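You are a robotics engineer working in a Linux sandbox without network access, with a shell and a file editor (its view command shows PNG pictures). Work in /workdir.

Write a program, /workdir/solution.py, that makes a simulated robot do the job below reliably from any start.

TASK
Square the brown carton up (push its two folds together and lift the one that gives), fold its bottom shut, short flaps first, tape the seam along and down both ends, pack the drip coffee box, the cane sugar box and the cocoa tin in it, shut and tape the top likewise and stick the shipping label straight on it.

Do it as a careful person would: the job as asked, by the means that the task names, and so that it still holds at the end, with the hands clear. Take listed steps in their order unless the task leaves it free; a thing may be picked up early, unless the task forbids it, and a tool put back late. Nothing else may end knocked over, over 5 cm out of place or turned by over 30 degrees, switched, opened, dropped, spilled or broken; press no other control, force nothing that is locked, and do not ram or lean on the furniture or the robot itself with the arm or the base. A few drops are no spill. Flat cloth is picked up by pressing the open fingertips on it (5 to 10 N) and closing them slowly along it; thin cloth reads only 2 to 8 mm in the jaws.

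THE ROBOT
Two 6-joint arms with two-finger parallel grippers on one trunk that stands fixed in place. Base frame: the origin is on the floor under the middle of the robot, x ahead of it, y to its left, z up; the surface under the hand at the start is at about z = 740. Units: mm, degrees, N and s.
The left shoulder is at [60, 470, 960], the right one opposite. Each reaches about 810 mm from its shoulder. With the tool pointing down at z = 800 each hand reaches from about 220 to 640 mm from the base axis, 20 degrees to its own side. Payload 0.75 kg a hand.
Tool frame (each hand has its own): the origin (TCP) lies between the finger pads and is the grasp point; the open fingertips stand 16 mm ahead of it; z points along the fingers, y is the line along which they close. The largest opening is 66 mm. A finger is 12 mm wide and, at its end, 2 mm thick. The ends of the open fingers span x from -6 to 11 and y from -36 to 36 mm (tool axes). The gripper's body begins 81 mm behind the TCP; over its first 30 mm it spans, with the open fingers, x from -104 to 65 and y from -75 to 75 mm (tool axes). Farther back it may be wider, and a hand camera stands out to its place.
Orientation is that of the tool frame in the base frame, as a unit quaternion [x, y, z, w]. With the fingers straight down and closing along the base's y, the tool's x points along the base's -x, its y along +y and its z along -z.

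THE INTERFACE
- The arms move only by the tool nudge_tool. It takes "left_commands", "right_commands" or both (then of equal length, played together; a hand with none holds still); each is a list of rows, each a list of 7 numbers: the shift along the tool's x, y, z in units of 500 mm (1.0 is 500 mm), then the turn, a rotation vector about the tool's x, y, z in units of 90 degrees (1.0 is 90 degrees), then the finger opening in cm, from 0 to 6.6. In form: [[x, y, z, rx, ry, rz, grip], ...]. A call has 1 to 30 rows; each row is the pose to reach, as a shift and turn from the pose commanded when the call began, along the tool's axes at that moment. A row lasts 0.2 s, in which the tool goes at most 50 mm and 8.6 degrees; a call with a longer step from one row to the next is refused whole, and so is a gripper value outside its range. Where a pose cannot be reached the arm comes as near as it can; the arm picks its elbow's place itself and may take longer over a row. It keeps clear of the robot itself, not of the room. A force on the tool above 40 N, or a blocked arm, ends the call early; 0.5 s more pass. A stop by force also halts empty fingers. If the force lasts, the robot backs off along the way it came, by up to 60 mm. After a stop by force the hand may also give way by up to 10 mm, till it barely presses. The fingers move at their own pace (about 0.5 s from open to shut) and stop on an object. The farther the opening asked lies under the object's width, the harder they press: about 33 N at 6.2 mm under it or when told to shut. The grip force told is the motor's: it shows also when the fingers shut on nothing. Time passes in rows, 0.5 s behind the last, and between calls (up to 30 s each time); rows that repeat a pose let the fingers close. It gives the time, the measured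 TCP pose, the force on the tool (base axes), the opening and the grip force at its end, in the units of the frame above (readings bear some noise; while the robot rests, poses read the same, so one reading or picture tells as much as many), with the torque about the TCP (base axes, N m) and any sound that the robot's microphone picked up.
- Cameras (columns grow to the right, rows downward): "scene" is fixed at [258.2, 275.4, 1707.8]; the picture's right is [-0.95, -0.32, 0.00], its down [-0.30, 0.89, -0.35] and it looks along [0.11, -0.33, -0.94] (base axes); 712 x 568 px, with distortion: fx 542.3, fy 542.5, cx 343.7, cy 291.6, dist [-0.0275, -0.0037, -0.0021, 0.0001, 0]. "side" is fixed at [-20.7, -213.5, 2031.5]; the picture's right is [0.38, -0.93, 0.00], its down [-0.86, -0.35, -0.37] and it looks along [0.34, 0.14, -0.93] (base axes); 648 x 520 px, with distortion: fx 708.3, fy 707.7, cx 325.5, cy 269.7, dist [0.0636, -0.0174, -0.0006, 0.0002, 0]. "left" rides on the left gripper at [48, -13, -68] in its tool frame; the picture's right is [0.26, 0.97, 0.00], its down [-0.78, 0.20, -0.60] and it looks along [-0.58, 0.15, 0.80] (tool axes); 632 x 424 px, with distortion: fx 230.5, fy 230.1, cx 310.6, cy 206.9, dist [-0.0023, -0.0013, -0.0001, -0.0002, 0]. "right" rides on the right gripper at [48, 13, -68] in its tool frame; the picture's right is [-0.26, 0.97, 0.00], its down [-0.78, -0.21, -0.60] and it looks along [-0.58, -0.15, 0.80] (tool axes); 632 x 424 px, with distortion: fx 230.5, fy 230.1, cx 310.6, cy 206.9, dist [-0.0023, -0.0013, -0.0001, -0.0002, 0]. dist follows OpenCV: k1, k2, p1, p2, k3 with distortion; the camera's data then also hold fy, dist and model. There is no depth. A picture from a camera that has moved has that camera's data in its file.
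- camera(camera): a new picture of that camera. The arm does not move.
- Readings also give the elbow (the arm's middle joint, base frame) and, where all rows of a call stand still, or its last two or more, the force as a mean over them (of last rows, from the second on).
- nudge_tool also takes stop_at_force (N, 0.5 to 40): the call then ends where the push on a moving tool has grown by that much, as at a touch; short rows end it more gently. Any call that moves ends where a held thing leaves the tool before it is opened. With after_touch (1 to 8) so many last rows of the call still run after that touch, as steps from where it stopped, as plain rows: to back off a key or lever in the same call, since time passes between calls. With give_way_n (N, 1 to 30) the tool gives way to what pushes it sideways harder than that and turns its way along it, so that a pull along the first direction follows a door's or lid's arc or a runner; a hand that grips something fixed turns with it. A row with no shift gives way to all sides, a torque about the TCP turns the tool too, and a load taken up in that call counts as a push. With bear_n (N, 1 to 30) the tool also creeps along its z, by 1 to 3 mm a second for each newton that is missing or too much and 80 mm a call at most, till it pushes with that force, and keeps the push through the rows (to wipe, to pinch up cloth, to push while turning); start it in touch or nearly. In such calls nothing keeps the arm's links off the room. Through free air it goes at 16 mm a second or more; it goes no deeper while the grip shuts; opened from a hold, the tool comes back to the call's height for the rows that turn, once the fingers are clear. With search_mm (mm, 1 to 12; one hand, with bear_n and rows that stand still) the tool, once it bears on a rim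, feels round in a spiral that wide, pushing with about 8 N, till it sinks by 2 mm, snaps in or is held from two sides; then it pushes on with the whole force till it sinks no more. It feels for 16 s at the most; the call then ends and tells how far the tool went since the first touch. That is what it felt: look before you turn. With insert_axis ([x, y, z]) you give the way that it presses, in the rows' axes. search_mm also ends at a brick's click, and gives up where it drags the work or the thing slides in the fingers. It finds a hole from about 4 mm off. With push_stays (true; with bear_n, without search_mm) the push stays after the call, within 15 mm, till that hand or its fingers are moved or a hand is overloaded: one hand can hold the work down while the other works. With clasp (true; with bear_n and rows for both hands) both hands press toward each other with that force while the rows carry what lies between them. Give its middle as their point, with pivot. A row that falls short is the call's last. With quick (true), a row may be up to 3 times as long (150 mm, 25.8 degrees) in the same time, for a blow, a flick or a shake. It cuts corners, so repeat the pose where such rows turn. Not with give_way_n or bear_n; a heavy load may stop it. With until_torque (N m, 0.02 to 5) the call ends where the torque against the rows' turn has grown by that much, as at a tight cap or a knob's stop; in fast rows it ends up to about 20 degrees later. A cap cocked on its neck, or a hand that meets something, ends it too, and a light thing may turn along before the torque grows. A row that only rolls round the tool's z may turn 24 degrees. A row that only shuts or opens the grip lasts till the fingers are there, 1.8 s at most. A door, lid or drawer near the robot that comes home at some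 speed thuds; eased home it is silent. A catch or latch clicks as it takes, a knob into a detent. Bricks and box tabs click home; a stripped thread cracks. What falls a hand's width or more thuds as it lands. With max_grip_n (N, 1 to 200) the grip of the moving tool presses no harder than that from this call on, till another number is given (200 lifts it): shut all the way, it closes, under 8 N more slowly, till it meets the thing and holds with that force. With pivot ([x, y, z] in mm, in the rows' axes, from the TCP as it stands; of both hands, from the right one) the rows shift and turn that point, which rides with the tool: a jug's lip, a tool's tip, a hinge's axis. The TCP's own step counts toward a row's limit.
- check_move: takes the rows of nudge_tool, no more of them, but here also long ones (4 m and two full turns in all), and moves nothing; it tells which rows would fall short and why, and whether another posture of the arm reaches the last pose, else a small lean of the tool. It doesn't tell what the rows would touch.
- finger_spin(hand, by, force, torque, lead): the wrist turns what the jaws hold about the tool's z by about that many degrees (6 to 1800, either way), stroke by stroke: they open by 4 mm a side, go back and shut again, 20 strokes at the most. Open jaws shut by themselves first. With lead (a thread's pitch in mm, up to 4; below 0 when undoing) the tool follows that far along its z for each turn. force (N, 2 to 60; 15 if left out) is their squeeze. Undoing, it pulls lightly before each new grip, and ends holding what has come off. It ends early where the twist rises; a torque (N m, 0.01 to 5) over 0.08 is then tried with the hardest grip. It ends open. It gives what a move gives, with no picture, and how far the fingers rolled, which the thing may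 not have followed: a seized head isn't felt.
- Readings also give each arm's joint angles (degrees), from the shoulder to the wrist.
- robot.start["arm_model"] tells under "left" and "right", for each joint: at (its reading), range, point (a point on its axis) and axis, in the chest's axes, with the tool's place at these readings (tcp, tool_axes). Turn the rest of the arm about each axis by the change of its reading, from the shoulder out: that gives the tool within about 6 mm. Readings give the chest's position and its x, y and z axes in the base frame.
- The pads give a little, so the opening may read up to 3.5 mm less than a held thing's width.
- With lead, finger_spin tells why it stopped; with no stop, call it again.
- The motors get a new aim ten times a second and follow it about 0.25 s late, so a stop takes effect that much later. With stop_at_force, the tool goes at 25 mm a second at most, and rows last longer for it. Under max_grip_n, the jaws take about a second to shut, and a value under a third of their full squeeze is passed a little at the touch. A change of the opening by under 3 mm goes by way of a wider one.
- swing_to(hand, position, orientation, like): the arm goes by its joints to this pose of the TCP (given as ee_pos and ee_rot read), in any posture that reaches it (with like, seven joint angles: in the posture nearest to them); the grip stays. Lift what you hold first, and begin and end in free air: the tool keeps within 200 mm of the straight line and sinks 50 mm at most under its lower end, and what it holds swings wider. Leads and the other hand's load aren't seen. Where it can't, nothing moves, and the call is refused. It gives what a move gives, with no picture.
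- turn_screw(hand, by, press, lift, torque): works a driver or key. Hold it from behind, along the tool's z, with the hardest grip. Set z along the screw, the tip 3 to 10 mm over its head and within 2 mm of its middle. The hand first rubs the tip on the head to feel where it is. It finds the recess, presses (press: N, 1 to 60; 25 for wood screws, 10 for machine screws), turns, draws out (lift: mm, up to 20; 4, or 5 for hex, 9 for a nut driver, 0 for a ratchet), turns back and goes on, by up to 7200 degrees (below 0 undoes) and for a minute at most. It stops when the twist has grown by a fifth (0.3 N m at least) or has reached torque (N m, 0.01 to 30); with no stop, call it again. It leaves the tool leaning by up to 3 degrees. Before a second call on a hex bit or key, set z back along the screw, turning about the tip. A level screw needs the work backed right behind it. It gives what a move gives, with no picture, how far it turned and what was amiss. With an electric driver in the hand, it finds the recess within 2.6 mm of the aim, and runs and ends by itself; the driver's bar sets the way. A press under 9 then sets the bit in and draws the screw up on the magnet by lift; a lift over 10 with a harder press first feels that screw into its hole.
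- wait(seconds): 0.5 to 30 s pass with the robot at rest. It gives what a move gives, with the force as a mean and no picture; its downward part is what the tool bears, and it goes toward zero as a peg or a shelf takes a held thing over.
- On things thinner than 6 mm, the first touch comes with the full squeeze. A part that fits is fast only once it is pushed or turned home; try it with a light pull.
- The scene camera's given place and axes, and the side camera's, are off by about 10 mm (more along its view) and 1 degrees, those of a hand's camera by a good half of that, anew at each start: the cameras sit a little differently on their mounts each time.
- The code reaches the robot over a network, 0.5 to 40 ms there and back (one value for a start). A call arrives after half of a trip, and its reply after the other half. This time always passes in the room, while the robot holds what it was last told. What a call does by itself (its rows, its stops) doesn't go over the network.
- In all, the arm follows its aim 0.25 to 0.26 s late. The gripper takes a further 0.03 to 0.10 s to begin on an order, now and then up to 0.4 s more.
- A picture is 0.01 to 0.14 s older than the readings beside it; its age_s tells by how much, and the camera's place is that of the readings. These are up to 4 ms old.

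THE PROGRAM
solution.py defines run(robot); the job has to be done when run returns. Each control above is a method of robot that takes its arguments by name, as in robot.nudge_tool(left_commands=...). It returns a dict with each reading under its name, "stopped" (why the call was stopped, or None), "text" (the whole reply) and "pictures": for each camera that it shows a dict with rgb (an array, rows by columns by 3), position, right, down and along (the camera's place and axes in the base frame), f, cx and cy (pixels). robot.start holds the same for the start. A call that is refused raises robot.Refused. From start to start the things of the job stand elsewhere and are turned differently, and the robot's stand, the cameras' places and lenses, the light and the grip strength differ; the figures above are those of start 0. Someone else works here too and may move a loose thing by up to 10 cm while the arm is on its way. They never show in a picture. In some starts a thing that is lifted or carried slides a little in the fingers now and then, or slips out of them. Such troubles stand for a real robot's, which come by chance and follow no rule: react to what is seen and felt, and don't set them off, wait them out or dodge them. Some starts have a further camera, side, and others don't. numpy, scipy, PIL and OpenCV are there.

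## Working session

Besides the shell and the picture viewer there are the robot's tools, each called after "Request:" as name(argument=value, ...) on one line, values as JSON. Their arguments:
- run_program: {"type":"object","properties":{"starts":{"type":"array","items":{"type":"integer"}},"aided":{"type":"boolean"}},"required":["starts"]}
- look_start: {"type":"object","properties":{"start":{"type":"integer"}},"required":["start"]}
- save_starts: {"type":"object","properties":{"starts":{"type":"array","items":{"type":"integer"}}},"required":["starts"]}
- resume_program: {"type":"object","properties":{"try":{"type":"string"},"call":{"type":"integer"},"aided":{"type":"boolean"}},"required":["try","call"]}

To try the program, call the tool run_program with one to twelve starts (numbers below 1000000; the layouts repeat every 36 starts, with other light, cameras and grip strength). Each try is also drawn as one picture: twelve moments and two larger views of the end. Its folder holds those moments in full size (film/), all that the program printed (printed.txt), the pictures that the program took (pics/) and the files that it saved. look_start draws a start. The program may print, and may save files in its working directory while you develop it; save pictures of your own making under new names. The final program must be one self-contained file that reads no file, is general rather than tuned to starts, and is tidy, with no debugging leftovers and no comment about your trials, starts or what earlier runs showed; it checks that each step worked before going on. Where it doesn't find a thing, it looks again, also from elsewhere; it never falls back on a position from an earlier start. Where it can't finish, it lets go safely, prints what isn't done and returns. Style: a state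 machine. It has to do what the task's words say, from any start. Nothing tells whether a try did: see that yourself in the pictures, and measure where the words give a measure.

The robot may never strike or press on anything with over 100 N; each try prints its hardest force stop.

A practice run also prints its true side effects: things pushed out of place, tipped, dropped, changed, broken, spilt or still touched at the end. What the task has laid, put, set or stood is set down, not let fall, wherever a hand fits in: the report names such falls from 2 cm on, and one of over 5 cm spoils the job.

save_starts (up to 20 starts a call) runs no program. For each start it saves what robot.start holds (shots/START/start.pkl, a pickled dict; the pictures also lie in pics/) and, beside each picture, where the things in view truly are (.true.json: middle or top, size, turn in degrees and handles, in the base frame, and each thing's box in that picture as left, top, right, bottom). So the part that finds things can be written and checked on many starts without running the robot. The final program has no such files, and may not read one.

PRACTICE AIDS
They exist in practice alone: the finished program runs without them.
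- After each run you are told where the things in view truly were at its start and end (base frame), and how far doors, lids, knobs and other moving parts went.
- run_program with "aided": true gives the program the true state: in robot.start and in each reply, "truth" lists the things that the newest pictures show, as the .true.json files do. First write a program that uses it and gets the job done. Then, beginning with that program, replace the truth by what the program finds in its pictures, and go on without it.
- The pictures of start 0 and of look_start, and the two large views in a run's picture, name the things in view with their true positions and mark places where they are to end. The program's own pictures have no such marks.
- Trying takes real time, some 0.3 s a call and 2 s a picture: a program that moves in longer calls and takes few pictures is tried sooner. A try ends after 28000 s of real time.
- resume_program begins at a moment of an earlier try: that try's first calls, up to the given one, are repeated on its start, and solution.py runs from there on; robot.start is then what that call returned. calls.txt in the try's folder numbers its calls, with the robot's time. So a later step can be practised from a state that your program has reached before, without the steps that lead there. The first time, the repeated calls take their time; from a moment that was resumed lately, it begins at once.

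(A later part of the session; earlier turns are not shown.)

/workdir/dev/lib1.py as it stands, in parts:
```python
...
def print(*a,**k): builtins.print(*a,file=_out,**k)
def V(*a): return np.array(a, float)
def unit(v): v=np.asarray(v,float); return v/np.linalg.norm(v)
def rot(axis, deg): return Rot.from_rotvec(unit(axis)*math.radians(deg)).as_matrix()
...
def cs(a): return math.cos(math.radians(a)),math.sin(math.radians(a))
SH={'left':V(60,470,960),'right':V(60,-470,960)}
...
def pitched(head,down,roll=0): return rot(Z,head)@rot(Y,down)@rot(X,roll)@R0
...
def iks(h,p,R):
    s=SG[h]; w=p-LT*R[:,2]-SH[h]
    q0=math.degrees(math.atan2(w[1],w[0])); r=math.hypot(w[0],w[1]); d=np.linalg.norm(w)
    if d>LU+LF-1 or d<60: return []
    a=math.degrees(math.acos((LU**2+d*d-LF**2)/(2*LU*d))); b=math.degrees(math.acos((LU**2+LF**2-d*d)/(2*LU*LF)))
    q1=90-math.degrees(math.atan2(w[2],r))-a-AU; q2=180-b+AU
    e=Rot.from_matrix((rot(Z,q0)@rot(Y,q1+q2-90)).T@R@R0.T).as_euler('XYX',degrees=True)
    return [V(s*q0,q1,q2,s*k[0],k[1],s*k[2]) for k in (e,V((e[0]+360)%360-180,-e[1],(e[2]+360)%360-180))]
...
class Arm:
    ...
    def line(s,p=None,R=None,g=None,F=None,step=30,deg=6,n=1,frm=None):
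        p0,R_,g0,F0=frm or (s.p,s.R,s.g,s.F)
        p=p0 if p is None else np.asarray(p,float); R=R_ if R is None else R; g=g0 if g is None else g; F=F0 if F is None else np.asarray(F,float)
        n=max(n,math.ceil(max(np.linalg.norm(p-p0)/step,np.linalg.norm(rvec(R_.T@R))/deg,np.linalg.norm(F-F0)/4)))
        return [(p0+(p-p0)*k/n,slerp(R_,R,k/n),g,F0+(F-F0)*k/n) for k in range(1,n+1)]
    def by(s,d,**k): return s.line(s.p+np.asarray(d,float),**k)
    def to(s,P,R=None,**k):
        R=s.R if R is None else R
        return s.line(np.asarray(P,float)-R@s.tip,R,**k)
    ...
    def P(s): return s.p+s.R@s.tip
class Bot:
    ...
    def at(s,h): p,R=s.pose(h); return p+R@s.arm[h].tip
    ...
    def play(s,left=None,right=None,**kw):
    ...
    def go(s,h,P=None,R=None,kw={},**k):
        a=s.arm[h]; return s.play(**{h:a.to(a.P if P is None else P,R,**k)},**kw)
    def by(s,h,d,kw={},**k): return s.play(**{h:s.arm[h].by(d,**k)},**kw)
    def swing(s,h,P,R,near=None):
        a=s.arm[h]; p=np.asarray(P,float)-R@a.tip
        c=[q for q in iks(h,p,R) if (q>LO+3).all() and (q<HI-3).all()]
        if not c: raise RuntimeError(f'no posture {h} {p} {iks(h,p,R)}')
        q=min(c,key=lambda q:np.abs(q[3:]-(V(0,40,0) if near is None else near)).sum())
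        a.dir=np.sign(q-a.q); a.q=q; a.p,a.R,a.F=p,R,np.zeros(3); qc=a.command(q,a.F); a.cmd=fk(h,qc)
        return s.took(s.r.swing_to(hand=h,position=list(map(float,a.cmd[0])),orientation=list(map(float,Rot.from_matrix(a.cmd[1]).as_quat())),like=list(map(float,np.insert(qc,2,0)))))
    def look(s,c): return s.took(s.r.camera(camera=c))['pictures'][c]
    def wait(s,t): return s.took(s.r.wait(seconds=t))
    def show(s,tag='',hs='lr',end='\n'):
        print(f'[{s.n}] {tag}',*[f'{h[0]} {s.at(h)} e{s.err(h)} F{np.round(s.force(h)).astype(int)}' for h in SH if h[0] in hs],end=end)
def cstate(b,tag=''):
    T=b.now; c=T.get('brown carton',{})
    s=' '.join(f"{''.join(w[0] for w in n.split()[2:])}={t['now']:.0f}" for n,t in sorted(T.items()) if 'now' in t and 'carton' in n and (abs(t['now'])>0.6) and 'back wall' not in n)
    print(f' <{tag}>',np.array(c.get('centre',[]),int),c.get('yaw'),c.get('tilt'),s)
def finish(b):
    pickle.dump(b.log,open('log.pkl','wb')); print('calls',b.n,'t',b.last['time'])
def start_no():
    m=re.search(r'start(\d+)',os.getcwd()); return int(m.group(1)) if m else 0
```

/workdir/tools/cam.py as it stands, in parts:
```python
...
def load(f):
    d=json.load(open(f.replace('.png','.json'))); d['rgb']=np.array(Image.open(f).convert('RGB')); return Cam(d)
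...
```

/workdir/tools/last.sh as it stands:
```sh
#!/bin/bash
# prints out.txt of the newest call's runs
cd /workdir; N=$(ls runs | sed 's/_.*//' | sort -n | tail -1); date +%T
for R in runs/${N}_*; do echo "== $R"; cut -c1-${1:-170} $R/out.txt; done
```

View /workdir/view/m.png

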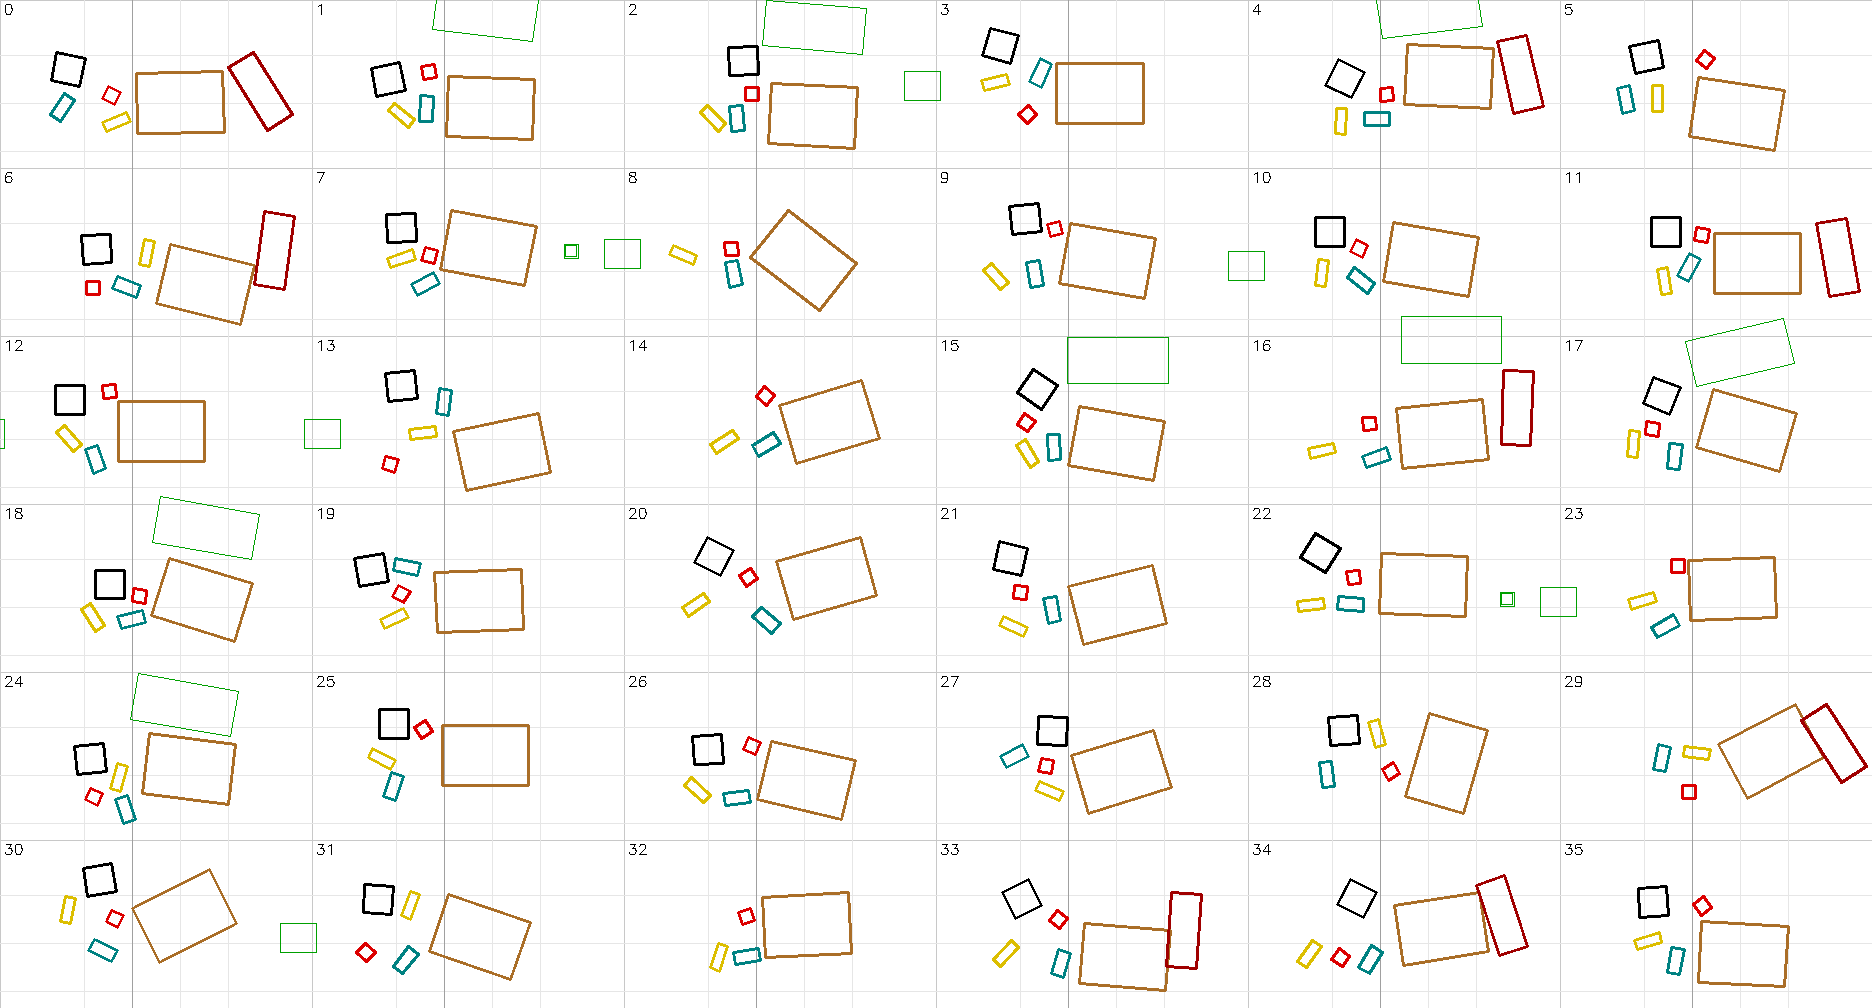

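```bash
cd /workdir; cat >> dev/lib1.py <<'E'
def resume(robot,tryname,n):
    L=pickle.load(open(f'/workdir/runs/{tryname}/log.pkl','rb')); arms={}; T={}
    for k,a,r in L:
        t=r.get('truth') or []
        T.update({x['name']:x for x in (t['things'] if isinstance(t,dict) else t)})
        if k==n:
            for h in SH: arms[h]=Arm.__new__(Arm); arms[h].__dict__.update(a[h])
            break
    b=Bot(robot,arms); b.n=n; b.log=[x for x in L if x[0]<=n]; b.T={**T,**b.T}; return b
def ang(b): return b.T['brown carton left wall']['now']
def geom(b):
    p=V(*b.T['brown carton back wall']['pivot']); q=V(*b.T['brown carton left wall']['pivot'])
    return p, q+unit(q-p)*150
def mv(b,h,P,R,g,near=None):
    b.arm[h].g=g
    if b.pose(h)[0][2]>900: b.swing(h,P,R,near)
    else: b.go(h,P,R)
def low(R,g=0):
    c=[V(x,y,16) for x in(-5,5) for y in(-2-g/2,2+g/2)]; m=min((R@k)[2] for k in c)
    return np.mean([k for k in c if (R@k)[2]<m+.3],0)
def land(b,hs,P,R,g=0):
    for h,p,r in zip(hs,P,R): b.arm[h].tip=low(r,g); mv(b,h,V(*p,790),r,g)
    b.play(**{h:b.arm[h].to(V(*p,752),step=20,n=4) for h,p in zip(hs,P)})
    b.play(**{h:b.arm[h].to(V(*p,735),step=6) for h,p in zip(hs,P)})
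    return {h:b.at(h)[2] for h in hs}
def way(a,P,R,g=None,F=None): return (P-R@a.tip,R,a.g if g is None else g,np.zeros(3) if F is None else np.asarray(F,float))
E
cat > dev/s1.py <<'E'
def toggle(b,f=22):
    pr,pl=geom(b); L,R=b.L,b.R; u=unit((pr-pl)*V(1,1,0)); hd=math.degrees(math.atan2(u[1],u[0]))
    z=land(b,list(SH),[(pl-12*u)[:2],(pr+22*u)[:2]],[pitched(hd,68),pitched(hd+180,58)])
    b.play(L.to(V(*L.P[:2],z['left']-3)),R.to(V(*R.P[:2],z['right']+3)))
    b.play(L.by(6*u,n=3),R.by(-24*u,step=6))
    b.play(L.line(F=f*u),R.line(F=-f*u)); b.show('full',end=''); cstate(b)
    b.by('right',(0,0,24),step=4); b.show('',end=''); cstate(b)
    return u,hd,z
def overbend(b,u,hd,z,top=135,amax=35):
    L,R=b.L,b.R; L.tip=R.tip=V(-5,0,16); th0=ang(b)
    H=L.P*V(1,1,0)+u*211+Z*(z['left']+3.5-1)
    def pose(th,al,pl,pr,f):
        ca,sa=cs(al); cb,sb=cs(th-al); A=H+210*(-u*ca+Z*sa); B=H+150*(u*cb+Z*sb); d=unit(B-A); e=1+3*min(th,90)/90
        return way(L,A-e*d,pitched(hd,pl),F=f*d),way(R,B+e*d,pitched(hd+180,pr),F=-f*d)
    I=np.interp
    ths=np.arange(th0+4,top+1,4.); path=[pose(t,I(t,[50,top],[0,amax]),I(t,[15,60,top],[68,45,15]),I(t,[30,top],[58,30]),I(t,[10,25,45,90,135],[17,12,10,5,4])) for t in ths]
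    for i in range(0,len(path),5):
        b.play(*map(list,zip(*path[i:i+5]))); b.show('%.0f'%ths[i:i+5][-1],end=''); cstate(b)
    b.look('side'); b.look('scene')
    ths=np.arange(top-4,89,-4.); path=[pose(t,I(t,[94,top],[0,amax]),I(t,[100,top],[42,15]),30,I(t,[90,135],[0,4])) for t in ths]
    for i in range(0,len(path),6):
        b.play(*map(list,zip(*path[i:i+6]))); b.show('%.0f'%ths[i:i+6][-1],end=''); cstate(b)
    b.play(L.by(-40*u+25*Z,F=(0,0,0),step=10),R.by(50*u,F=(0,0,0),step=10)); cstate(b,'free')
def tube(b):
    """centre of the carton and axes: u along the front wall to the right, w toward the bottom flaps"""
    T=b.T; p=V(*T['brown carton back wall']['pivot']); q=V(*T['brown carton left wall']['pivot']); u=unit(p-q)
    a=V(*T['brown carton left wall']['axis']); c=V(*T['brown carton left wall']['centre'])+u*106.7
    return c,u,unit(a)
def clasp(b,c,u,r0,p0=30,f=7):
    L,R=b.L,b.R; L.tip=R.tip=V(0,0,16); hd=math.degrees(math.atan2(u[1],u[0]))
    RL,RR=pitched(hd,p0,r0),pitched(hd+180,p0,-r0)
    b.play(L.to(c-u*150,RL,g=66),R.to(c+u*150,RR,g=66))
    b.play(L.to(c-u*110,step=12),R.to(c+u*110,step=12)); b.play(L.line(F=f*u),R.line(F=-f*u)); b.show('clasp',end=''); cstate(b)
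def carry(b,keys,f=7):
    """keys: (centre, heading, roll, pitch)"""
    L,R=b.L,b.R; P=[]
    for a,e in zip(keys,keys[1:]):
        n=math.ceil(max(np.linalg.norm(e[0]-a[0])/20,*[abs(e[k]-a[k])/5 for k in(1,2,3)],1))
        for k in range(1,n+1):
            c,hd,r,p=[x+(y-x)*k/n for x,y in zip(a,e)]; u=V(*cs(hd),0); tilt=p*math.cos(math.radians(r))
            P.append((way(L,c-110*u,pitched(hd,0,r)@rot(Y,tilt),F=f*u),way(R,c+110*u,pitched(hd+180,0,-r)@rot(Y,tilt),F=-f*u)))
    b.play(*map(list,zip(*P))); b.show('carry',end=''); cstate(b)
def letgo(b,u):
    L,R=b.L,b.R; b.play(L.line(F=(0,0,0))+L.by(-35*u,F=(0,0,0),step=12),R.line(F=(0,0,0))+R.by(35*u,F=(0,0,0),step=12)); cstate(b,'free')
E
cat > dev/e8.py <<'E'
def run(robot):
    b=Bot(robot); s=start_no(); v=s//36
    try:
        u,hd,z=toggle(b)
        if ang(b)<6: return
        overbend(b,u,hd,z,[135,140][v],[35,50][v]); b.wait(2); cstate(b); b.look('side')
        c,u,w=tube(b); hd=math.degrees(math.atan2(u[1],u[0])); print(c,u,w)
        clasp(b,c,u,0)
        c2=V(410,-110,740+79+50)
        carry(b,[(c,hd,0,30),(c+75*Z,hd,0,10)]); carry(b,[(c+75*Z,hd,0,10),(c2+30*Z,-60,-90,0)]); b.look('side')
        print(tube(b)); carry(b,[(c2+30*Z,-60,-90,0),(c2-2*Z,-60,-90,0)]); letgo(b,V(*cs(-60),0)); b.look('side'); b.look('scene')
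        print(b.L.q,b.R.q)
    finally: finish(b)
E
cat dev/lib1.py dev/s1.py dev/e8.py > solution.py; python - <<'E'
exec(open('/workdir/dev/lib1.py').read())
# which roll sign lifts the -x end
for r in (90,-90):
    A=pitched(-90,0,r)@pitched(-90,0,0).T; print(r,A@V(-1,0,0))
for hd in(-90,-60):
  u=V(*cs(hd),0); c=V(410,-110,870)
  for r in(-180,-90,0,90,180):
    print(hd,r,[iks(h,c+s*126*u,pitched(hd+(s>0)*180,0,-s*r)) for h,s in(('left',-1),('right',1))])
E
```

```text
90 [-0.  0. -1.]
-90 [-0.  0.  1.]
-90 -180 [[array([ 36. ,  47.8,  97.7, 120.9,  70.5,  29.1]), array([  36. ,   47.8,   97.7,  -59.1,  -70.5, -150.9])], [array([  5.6,  40.6, 117.7,  95.2,  87.9,  21.6]), array([   5.6,   40.6,  117.7,  -84.8,  -87.9, -158.4])]]
-90 -90 [[array([ 36. ,  47.8,  97.7, 120.9,  70.5, -60.9]), array([ 36. ,  47.8,  97.7, -59.1, -70.5, 119.1])], [array([  5.6,  40.6, 117.7,  95.2,  87.9, -68.4]), array([  5.6,  40.6, 117.7, -84.8, -87.9, 111.6])]]
-90 0 [[array([  36. ,   47.8,   97.7,  120.9,   70.5, -150.9]), array([ 36. ,  47.8,  97.7, -59.1, -70.5,  29.1])], [array([   5.6,   40.6,  117.7,   95.2,   87.9, -158.4]), array([  5.6,  40.6, 117.7, -84.8, -87.9,  21.6])]]
-90 90 [[array([ 36. ,  47.8,  97.7, 120.9,  70.5, 119.1]), array([ 36. ,  47.8,  97.7, -59.1, -70.5, -60.9])], [array([  5.6,  40.6, 117.7,  95.2,  87.9, 111.6]), array([  5.6,  40.6, 117.7, -84.8, -87.9, -68.4])]]
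-90 180 [[array([ 36. ,  47.8,  97.7, 120.9,  70.5,  29.1]), array([  36. ,   47.8,   97.7,  -59.1,  -70.5, -150.9])], [array([  5.6,  40.6, 117.7,  95.2,  87.9,  21.6]), array([   5.6,   40.6,  117.7,  -84.8,  -87.9, -158.4])]]
-60 -180 [[array([ 57.9,  40.6, 117.7, 177.7,  68.3,   0.8]), array([  57.9,   40.6,  117.7,   -2.3,  -68.3, -179.2])], [array([  8.6,  59.2,  70.6,  75.9, 106.3,  48.2]), array([   8.6,   59.2,   70.6, -104.1, -106.3, -131.8])]]
-60 -90 [[array([ 57.9,  40.6, 117.7, 177.7,  68.3, -89.2]), array([ 57.9,  40.6, 117.7,  -2.3, -68.3,  90.8])], [array([  8.6,  59.2,  70.6,  75.9, 106.3, -41.8]), array([   8.6,   59.2,   70.6, -104.1, -106.3,  138.2])]]
-60 0 [[array([  57.9,   40.6,  117.7,  177.7,   68.3, -179.2]), array([ 57.9,  40.6, 117.7,  -2.3, -68.3,   0.8])], [array([   8.6,   59.2,   70.6,   75.9,  106.3, -131.8]), array([   8.6,   59.2,   70.6, -104.1, -106.3,   48.2])]]
-60 90 [[array([ 57.9,  40.6, 117.7, 177.7,  68.3,  90.8]), array([ 57.9,  40.6, 117.7,  -2.3, -68.3, -89.2])], [array([  8.6,  59.2,  70.6,  75.9, 106.3, 138.2]), array([   8.6,   59.2,   70.6, -104.1, -106.3,  -41.8])]]
-60 180 [[array([ 57.9,  40.6, 117.7, 177.7,  68.3,   0.8]), array([  57.9,   40.6,  117.7,   -2.3,  -68.3, -179.2])], [array([  8.6,  59.2,  70.6,  75.9, 106.3,  48.2]), array([   8.6,   59.2,   70.6, -104.1, -106.3, -131.8])]]
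```

```bash
cd /workdir; sed -i 's/-60/-80/g' dev/e8.py; cat dev/lib1.py dev/s1.py dev/e8.py > solution.py
```

```text
(no output)
```

Request:
run_program(starts=[12,48], aided=true)

```text
start 12: the program ran to its end; ended at 42 s after 31 calls; force stops 0; side effects: none; picture: runs/012_start12/film.png
truly, at the start (base frame, mm): brown carton middle [433.0, -47.0, 742.0], turned -90.0 degrees; drip coffee box middle [317.0, 152.0, 761.0], turned -160.0 degrees; brown carton inside top [388.0, -47.0, 818.0], turned -90.0 degrees; cane sugar box middle [403.0, 263.0, 755.0], turned -139.0 degrees; cocoa tin middle [599.0, 94.0, 760.0], turned 92.0 degrees; shipping label middle [531.0, 258.0, 815.0], turned -90.0 degrees; label feeder middle [564.0, 258.0, 777.0], turned -90.0 degrees; brown carton back bottom flap middle [344.0, -197.0, 751.0], turned to 0.0 degrees (shut 90.0, open 0.0); brown carton front bottom flap middle [344.0, -47.0, 742.0], turned to 0.0 degrees (shut 90.0, open 0.0); brown carton left bottom flap middle [348.0, -17.0, 748.0], turned to 0.0 degrees (shut 90.0, open 0.0); brown carton back wall middle [433.0, -197.0, 751.0], turned to 178.0 degrees (shut 90.0, open 0.0); brown carton left wall middle [433.0, -17.0, 748.0], turned to 2.0 degrees (shut 90.0, open 0.0); brown carton left top flap middle [518.0, -17.0, 748.0], turned to 0.0 degrees (shut 90.0, open 0.0); brown carton back top flap middle [522.0, -197.0, 751.0], turned to 0.0 degrees (shut 90.0, open 0.0); brown carton front top flap middle [522.0, -47.0, 742.0], turned to 0.0 degrees (shut 90.0, open 0.0); scrap tray middle [423.0, 605.0, 754.0], turned -90.0 degrees
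truly, at the end (base frame, mm): brown carton middle [377.0, -112.0, 742.0], turned -80.0 degrees; drip coffee box middle [317.0, 152.0, 761.0], turned -160.0 degrees; cane sugar box middle [403.0, 263.0, 755.0], turned -139.0 degrees; cocoa tin middle [599.0, 94.0, 760.0], turned 92.0 degrees; shipping label middle [531.0, 258.0, 815.0], turned -90.0 degrees; brown carton right wall middle [400.0, -237.0, 815.0], turned to 74.3 degrees (shut 90.0, open 0.0); brown carton right top flap middle [483.0, -221.0, 815.0], turned to -0.0 degrees (shut 90.0, open 0.0); brown carton left wall middle [362.0, -26.0, 816.0], turned to 74.3 degrees (shut 90.0, open 0.0); brown carton left top flap middle [445.0, -11.0, 816.0], turned to 0.0 degrees (shut 90.0, open 0.0); brown carton back wall middle [384.0, -151.0, 890.0], turned to 105.7 degrees (shut 90.0, open 0.0); brown carton back top flap middle [472.0, -135.0, 890.0], turned to 0.0 degrees (shut 90.0, open 0.0); brown carton left bottom flap middle [278.0, -42.0, 816.0], turned to 0.0 degrees (shut 90.0, open 0.0); brown carton right bottom flap middle [316.0, -252.0, 815.0], turned to -0.0 degrees (shut 90.0, open 0.0); brown carton back bottom flap middle [297.0, -167.0, 890.0], turned to 0.0 degrees (shut 90.0, open 0.0); brown carton front top flap middle [464.0, -96.0, 742.0], turned to 1.1 degrees (shut 90.0, open 0.0); red tape gun middle [457.0, -458.0, 769.0], turned 10.0 degrees
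truly, parts that move: brown carton back bottom flap turns from 90 (shut) to 0 (open) degrees: 0 at the start, 0 to 0 on the way, 0 at the end; brown carton front bottom flap turns from 90 (shut) to 0 (open) degrees: 0 at the start, 0 to 0 on the way, 0 at the end; brown carton left bottom flap turns from 90 (shut) to 0 (open) degrees: 0 at the start, 0 to 0 on the way, 0 at the end; brown carton back wall turns from 90 (shut) to 0 (open) degrees: 178 at the start, 45.5 to 178 on the way, 105.7 at the end; brown carton left wall turns from 90 (shut) to 0 (open) degrees: 2 at the start, 2 to 134.5 on the way, 74.3 at the end; brown carton left top flap turns from 90 (shut) to 0 (open) degrees: 0 at the start, 0 to 0 on the way, 0 at the end; brown carton back top flap turns from 90 (shut) to 0 (open) degrees: 0 at the start, 0 to 0 on the way, 0 at the end; brown carton front top flap turns from 90 (shut) to 0 (open) degrees: 0 at the start, 0 to 1.2 on the way, 1.1 at the end

start 48: the program ran to its end; ended at 43 s after 32 calls; force stops 0; side effects: none; picture: runs/012_start48/film.png
truly, at the start (base frame, mm): brown carton middle [433.0, -47.0, 742.0], turned -90.0 degrees; drip coffee box middle [317.0, 152.0, 761.0], turned -160.0 degrees; brown carton inside top [388.0, -47.0, 818.0], turned -90.0 degrees; cane sugar box middle [403.0, 263.0, 755.0], turned -139.0 degrees; cocoa tin middle [599.0, 94.0, 760.0], turned 92.0 degrees; shipping label middle [531.0, 258.0, 815.0], turned -90.0 degrees; brown carton back bottom flap middle [344.0, -197.0, 751.0], turned to 0.0 degrees (shut 90.0, open 0.0); brown carton front bottom flap middle [344.0, -47.0, 742.0], turned to 0.0 degrees (shut 90.0, open 0.0); brown carton left bottom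 flap middle [348.0, -17.0, 748.0], turned to 0.0 degrees (shut 90.0, open 0.0); brown carton back wall middle [433.0, -197.0, 751.0], turned to 178.0 degrees (shut 90.0, open 0.0); brown carton right bottom flap middle [348.0, -227.0, 744.0], turned to -0.0 degrees (shut 90.0, open 0.0); brown carton left wall middle [433.0, -17.0, 748.0], turned to 2.0 degrees (shut 90.0, open 0.0); brown carton right wall middle [433.0, -227.0, 744.0], turned to 2.0 degrees (shut 90.0, open 0.0); label feeder middle [564.0, 258.0, 777.0], turned -90.0 degrees; brown carton back top flap middle [522.0, -197.0, 751.0], turned to 0.0 degrees (shut 90.0, open 0.0); brown carton left top flap middle [518.0, -17.0, 748.0], turned to 0.0 degrees (shut 90.0, open 0.0)
truly, at the end (base frame, mm): brown carton middle [377.0, -113.0, 742.0], turned -80.0 degrees; drip coffee box middle [317.0, 152.0, 761.0], turned -160.0 degrees; cane sugar box middle [403.0, 263.0, 755.0], turned -139.0 degrees; cocoa tin middle [599.0, 94.0, 760.0], turned 92.0 degrees; shipping label middle [531.0, 258.0, 815.0], turned -90.0 degrees; brown carton right wall middle [397.0, -231.0, 817.0], turned to 79.7 degrees (shut 90.0, open 0.0); brown carton left wall middle [361.0, -21.0, 818.0], turned to 79.7 degrees (shut 90.0, open 0.0); brown carton right top flap middle [481.0, -217.0, 817.0], turned to -0.0 degrees (shut 90.0, open 0.0); brown carton left top flap middle [445.0, -6.0, 818.0], turned to 0.0 degrees (shut 90.0, open 0.0); brown carton left bottom flap middle [277.0, -35.0, 818.0], turned to 0.0 degrees (shut 90.0, open 0.0); brown carton right bottom flap middle [314.0, -246.0, 817.0], turned to -0.0 degrees (shut 90.0, open 0.0); brown carton back wall middle [381.0, -139.0, 893.0], turned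 to 100.3 degrees (shut 90.0, open 0.0); brown carton back top flap middle [469.0, -124.0, 893.0], turned to 0.0 degrees (shut 90.0, open 0.0); brown carton back bottom flap middle [294.0, -154.0, 893.0], turned to 0.0 degrees (shut 90.0, open 0.0); red tape gun middle [457.0, -458.0, 769.0], turned 10.0 degrees; brown carton front top flap middle [465.0, -98.0, 742.0], turned to 1.1 degrees (shut 90.0, open 0.0)
truly, parts that move: brown carton back bottom flap turns from 90 (shut) to 0 (open) degrees: 0 at the start, 0 to 0 on the way, 0 at the end; brown carton front bottom flap turns from 90 (shut) to 0 (open) degrees: 0 at the start, 0 to 0.1 on the way, 0.1 at the end; brown carton left bottom flap turns from 90 (shut) to 0 (open) degrees: 0 at the start, 0 to 0 on the way, 0 at the end; brown carton back wall turns from 90 (shut) to 0 (open) degrees: 178 at the start, 45 to 178 on the way, 100.3 at the end; brown carton right bottom flap turns from 90 (shut) to 0 (open) degrees: -0 at the start, -0 to -0 on the way, -0 at the end; brown carton left wall turns from 90 (shut) to 0 (open) degrees: 2 at the start, 2 to 135 on the way, 79.7 at the end; brown carton right wall turns from 90 (shut) to 0 (open) degrees: 2 at the start, 2 to 135 on the way, 79.7 at the end; brown carton back top flap turns from 90 (shut) to 0 (open) degrees: 0 at the start, 0 to 0 on the way, 0 at the end
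```

```bash
cd /workdir; tools/last.sh
```

```text
16:55:16
== runs/012_start12
[7] full l [436.3  65.  744.2] e[3.3 1.  3.8] F[-3 28  3] r [ 437.7 -304.3  741.4] e[ 4.7 -4.3 -0. ] F[  0 -26   1] <> [435 -43 742] -90.0 0 lw=2
[8]  l [436.3  64.5 744.2] e[3.3 0.5 3.8] F[-2 25  1] r [ 437.4 -300.6  770.4] e[ 4.4 -0.6  5. ] F[  3 -22   0] <> [435 -44 742] -90.0 0 lw=14
[9] 34 l [428.1  46.5 751.6] e[-4.9 -9.3  6.2] F[ 5  4 -4] r [ 433.5 -276.4  832.9] e[0.5 6.7 3.3] F[ 0 -8  1] <> [427 -55 744] -89.0 1 lw=39
[10] 54 l [424.2  44.  759.4] e[ -8.8 -12.3   8.9] F[ 4  1 -6] r [ 428.9 -239.9  869.5] e[-4.1 10.9  4.2] F[ 0 -5  0] <> [423 -60 748] -89.0 4 lw=63
[11] 74 l [425.4  43.5 787.7] e[ -7.6 -10.4   7.4] F[ 4 -1 -5] r [ 427.9 -217.5  883.7] e[-5.1  7.9  1.9] F[-4 -3  1] <> [423 -59 764] -89.0 11 lw=78
[12] 94 l [427.7  40.6 813.9] e[-5.3 -6.6  4.5] F[ 4 -2 -4] r [ 428.8 -192.1  891.9] e[-4.2  5.  -0.6] F[-4 -4  0] <> [425 -59 778] -89.0 18 lw=95
[13] 114 l [426.4  30.9 839.9] e[-6.6 -5.   2.3] F[ 3  0 -4] r [ 428.4 -161.8  896.8] e[-4.6  4.9 -0.1] F[-4 -3  1] <> [424 -64 792] -89.0 25 lw=114
[14] 134 l [428.6  15.4 867.2] e[-4.4 -5.4  3.3] F[-3  4  1] r [ 429.2 -132.1  895.4] e[-3.8  4.1  0.7] F[-4 -3  1] <> [432 -73 805] -85.0 34 lw=134
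[17] 111 l [432.   48.7 801. ] e[-1.  -1.9  4.3] F[-4  4  2] r [ 429.8 -140.3  897.7] e[-3.2  2.5  0.9] F[ 4  2 -2] <> [430 -53 770] -89.0 16 lw=110 rw=110
[18] 91 l [434.9  55.9 751.5] e[ 1.9 -1.1  7.9] F[-8  9 14] r [ 432.1 -157.3  900.7] e[-0.9 -0.4  2.4] F[ 5  1 -3] <> [431 -53 742] -89.0 0 lw=87 rw=87
 <free> [431 -53 742] -89.0 0 lw=74 rw=74
 <> [431 -53 742] -89.0 0 lw=74 rw=74
[431.  -73.7 816. ] [ 0. -1.  0.] [-1. -0.  0.]
[24] clasp l [432.9  38.9 816.4] e[3.9 2.6 0.4] F[-2 10  2] r [ 433.6 -184.8  815.8] e[ 0.4 -1.1 -0.2] F[ -5 -11   1] <> [434 -51 742] -90.0 0 lw=74 rw=74
[25] carry l [429.5  36.8 891.2] e[0.5 0.5 0.2] F[ 6  3 -4] r [ 429.8 -179.8  891.8] e[-3.3  3.9  0.8] F[ 3 -4 -3] <> [431 -74 815] -90.0 0 lw=90 rw=90
[26] carry l [387.5  -3.3 896.8] e[-3.4 -1.6 -2.2] F[ 2  3 -5] r [ 425.1 -214.4  897.5] e[-4.   3.9 -1.5] F[-3 -5  2] <> [ 349 -121  803] -81.0 21 lw=88 rw=88
(array([ 375.3, -116.2,  874.6]), array([ 0.2, -1. ,  0. ]), array([-0.9, -0.1,  0.4]))
[28] carry l [387.4  -3.8 867.3] e[-3.5 -2.1  0.3] F[-3  7  2] r [ 426.1 -214.9  865.9] e[-3.   3.5 -1.1] F[-2 -5  2] <> [ 383 -115  752] -80.0 5 ftf=1 lw=88 rw=88
 <free> [ 377 -112  742] -80.0 0 ftf=1 lw=74 rw=74
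[ 38.   42.1 114.5 135.6  72.8 -73.9] [  0.6  46.2 102.8  82.   94.8 -59.3]
calls 31 t 42.2
== runs/012_start48
[7] full l [437.3  66.2 744.2] e[4.3 2.2 3.6] F[-3 27  2] r [ 438.  -303.2  741.2] e[ 5.  -3.2 -0.4] F[  0 -24   1] <> [434 -42 742] -90.0 0 lw=2 rw=2
[8]  l [436.7  65.4 744.4] e[3.7 1.4 3.8] F[-4 27  0] r [ 437.6 -299.6  771.2] e[4.6 0.4 5.6] F[  3 -21  -1] <> [433 -43 742] -90.0 0 lw=14 rw=14
[9] 34 l [428.   46.2 751.6] e[-5.  -9.6  6. ] F[ 4  4 -5] r [ 432.7 -275.6  834.1] e[-0.3  7.1  3.6] F[ 0 -8  1] <> [425 -55 744] -89.0 1 lw=40 rw=40
[10] 54 l [425.5  43.7 762.4] e[ -7.5 -12.5   9.1] F[ 5 -1 -5] r [ 429.6 -241.7  868.6] e[-3.4 10.   3.7] F[ 0 -4  0] <> [422 -60 750] -89.0 4 lw=63 rw=63
[11] 74 l [425.3  41.  800.2] e[ -7.7 -10.4   6.7] F[ 4 -1 -4] r [ 428.7 -224.8  879. ] e[-4.3  8.3  1.2] F[-3 -4  1] <> [422 -60 770] -89.0 14 lw=79 rw=79
[12] 94 l [425.1  32.4 835.3] e[-7.9 -6.4  3.2] F[ 2  0 -3] r [ 430.2 -206.8  888. ] e[-2.8  5.8  0.5] F[-3 -3  1] <> [423 -63 789] -87.0 24 lw=95 rw=95
[13] 114 l [427.3  11.9 871.7] e[-5.7 -6.7  4. ] F[ 1  2 -3] r [ 430.3 -184.6  895.2] e[-2.7  5.6  1.6] F[-3 -3  1] <> [430 -74 807] -84.0 35 lw=116 rw=116
[14] 134 l [426.8 -12.9 898.9] e[-6.2 -4.7 -0. ] F[-4  6  2] r [ 431.  -162.8  898.1] e[-2.   4.4  2.2] F[-3 -5  0] <> [432 -90 822] -81.0 44 lw=135 rw=135
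[15] 138 l [429.3 -14.5 902.2] e[-3.7 -0.3 -2.4] F[-5 10  3] r [ 435.  -164.3  896.6] e[ 2.  -1.7  0.7] F[-3 -8  1] <> [434 -89 823] -81.0 46 lw=135 rw=135
[18] 116 l [429.3  35.9 832.1] e[-3.7 -3.6  2.2] F[0 0 0] r [ 431.9 -151.3  897.9] e[-1.1  3.2  0.5] F[-4 -3  1] <> [428 -61 785] -86.0 24 lw=115 rw=115
[19] 92 l [434.   55.1 751.2] e[ 1.  -1.9  7.5] F[-5  5  6] r [ 433.  -154.2  899.7] e[0.  0.  1.3] F[ 4  1 -2] <> [431 -54 742] -88.0 0 lw=89 rw=89
 <free> [431 -54 742] -88.0 0 lw=80 rw=80
 <> [431 -54 742] -88.0 0 lw=80 rw=80
[431.1 -66.6 818. ] [ 0. -1.  0.] [-1. -0.  0.]
[25] clasp l [430.9  44.7 819.1] e[4.1 1.4 1.1] F[-3 13  2] r [ 436.7 -177.9  817.5] e[ 1.5 -1.3 -0.5] F[ -4 -11   2] <> [433 -52 742] -89.0 0 lw=79 rw=79
[26] carry l [427.1  42.4 893.5] e[ 0.2 -0.9  0.5] F[ 4  3 -4] r [ 432.2 -173.4  894.5] e[-3.1  3.2  1.5] F[ 4 -6 -2] <> [431 -73 817] -89.0 1 lw=93 rw=93
[27] carry l [387.4  -3.3 896.8] e[-3.5 -1.6 -2.2] F[ 3  2 -4] r [ 425.5 -214.1  897.7] e[-3.6  4.3 -1.3] F[-3 -4  1] <> [ 355 -120  796] -81.0 14 lw=88 rw=88
(array([ 373.8, -116.3,  870.6]), array([ 0.2, -1. ,  0. ]), array([-1. , -0.1,  0.2]))
[29] carry l [387.2  -4.  866.8] e[-3.7 -2.3 -0.2] F[-4 10  3] r [ 425.6 -214.9  866.4] e[-3.5  3.4 -0.6] F[-3 -6  2] <> [ 382 -114  751] -80.0 5 ftf=1 lw=88 rw=88
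 <free> [ 377 -113  742] -80.0 0 lw=80 rw=80
[ 38.   42.1 114.5 135.6  72.8 -73.9] [  0.6  46.2 102.8  82.   94.8 -59.3]
calls 32 t 42.6
```

```bash
cd /workdir && ls && ls dev tools runs | head -100
```

```text
dev
pics
runs
shots
solution.py
start0
tools
view
dev:
e1.py
e2.py
e3.py
e4.py
e5.py
e6.py
e7.py
e8.py
lib0.py
lib1.py
s1.py

runs:
003_start0
004_start0
005_start0
005_start12
006_start0
006_start12
007_start0
007_start12
007_start120
007_start36
007_start48
007_start84
008_start0
008_start12
008_start48
008_start84
009_start12
009_start120
009_start48
009_start84
010_start12
010_start48
011_start12
011_start48
011_start84
012_start12
012_start48

tools:
cam.py
jf.py
jf2.py
jf3.py
last.sh
layout.py
montage.py
```

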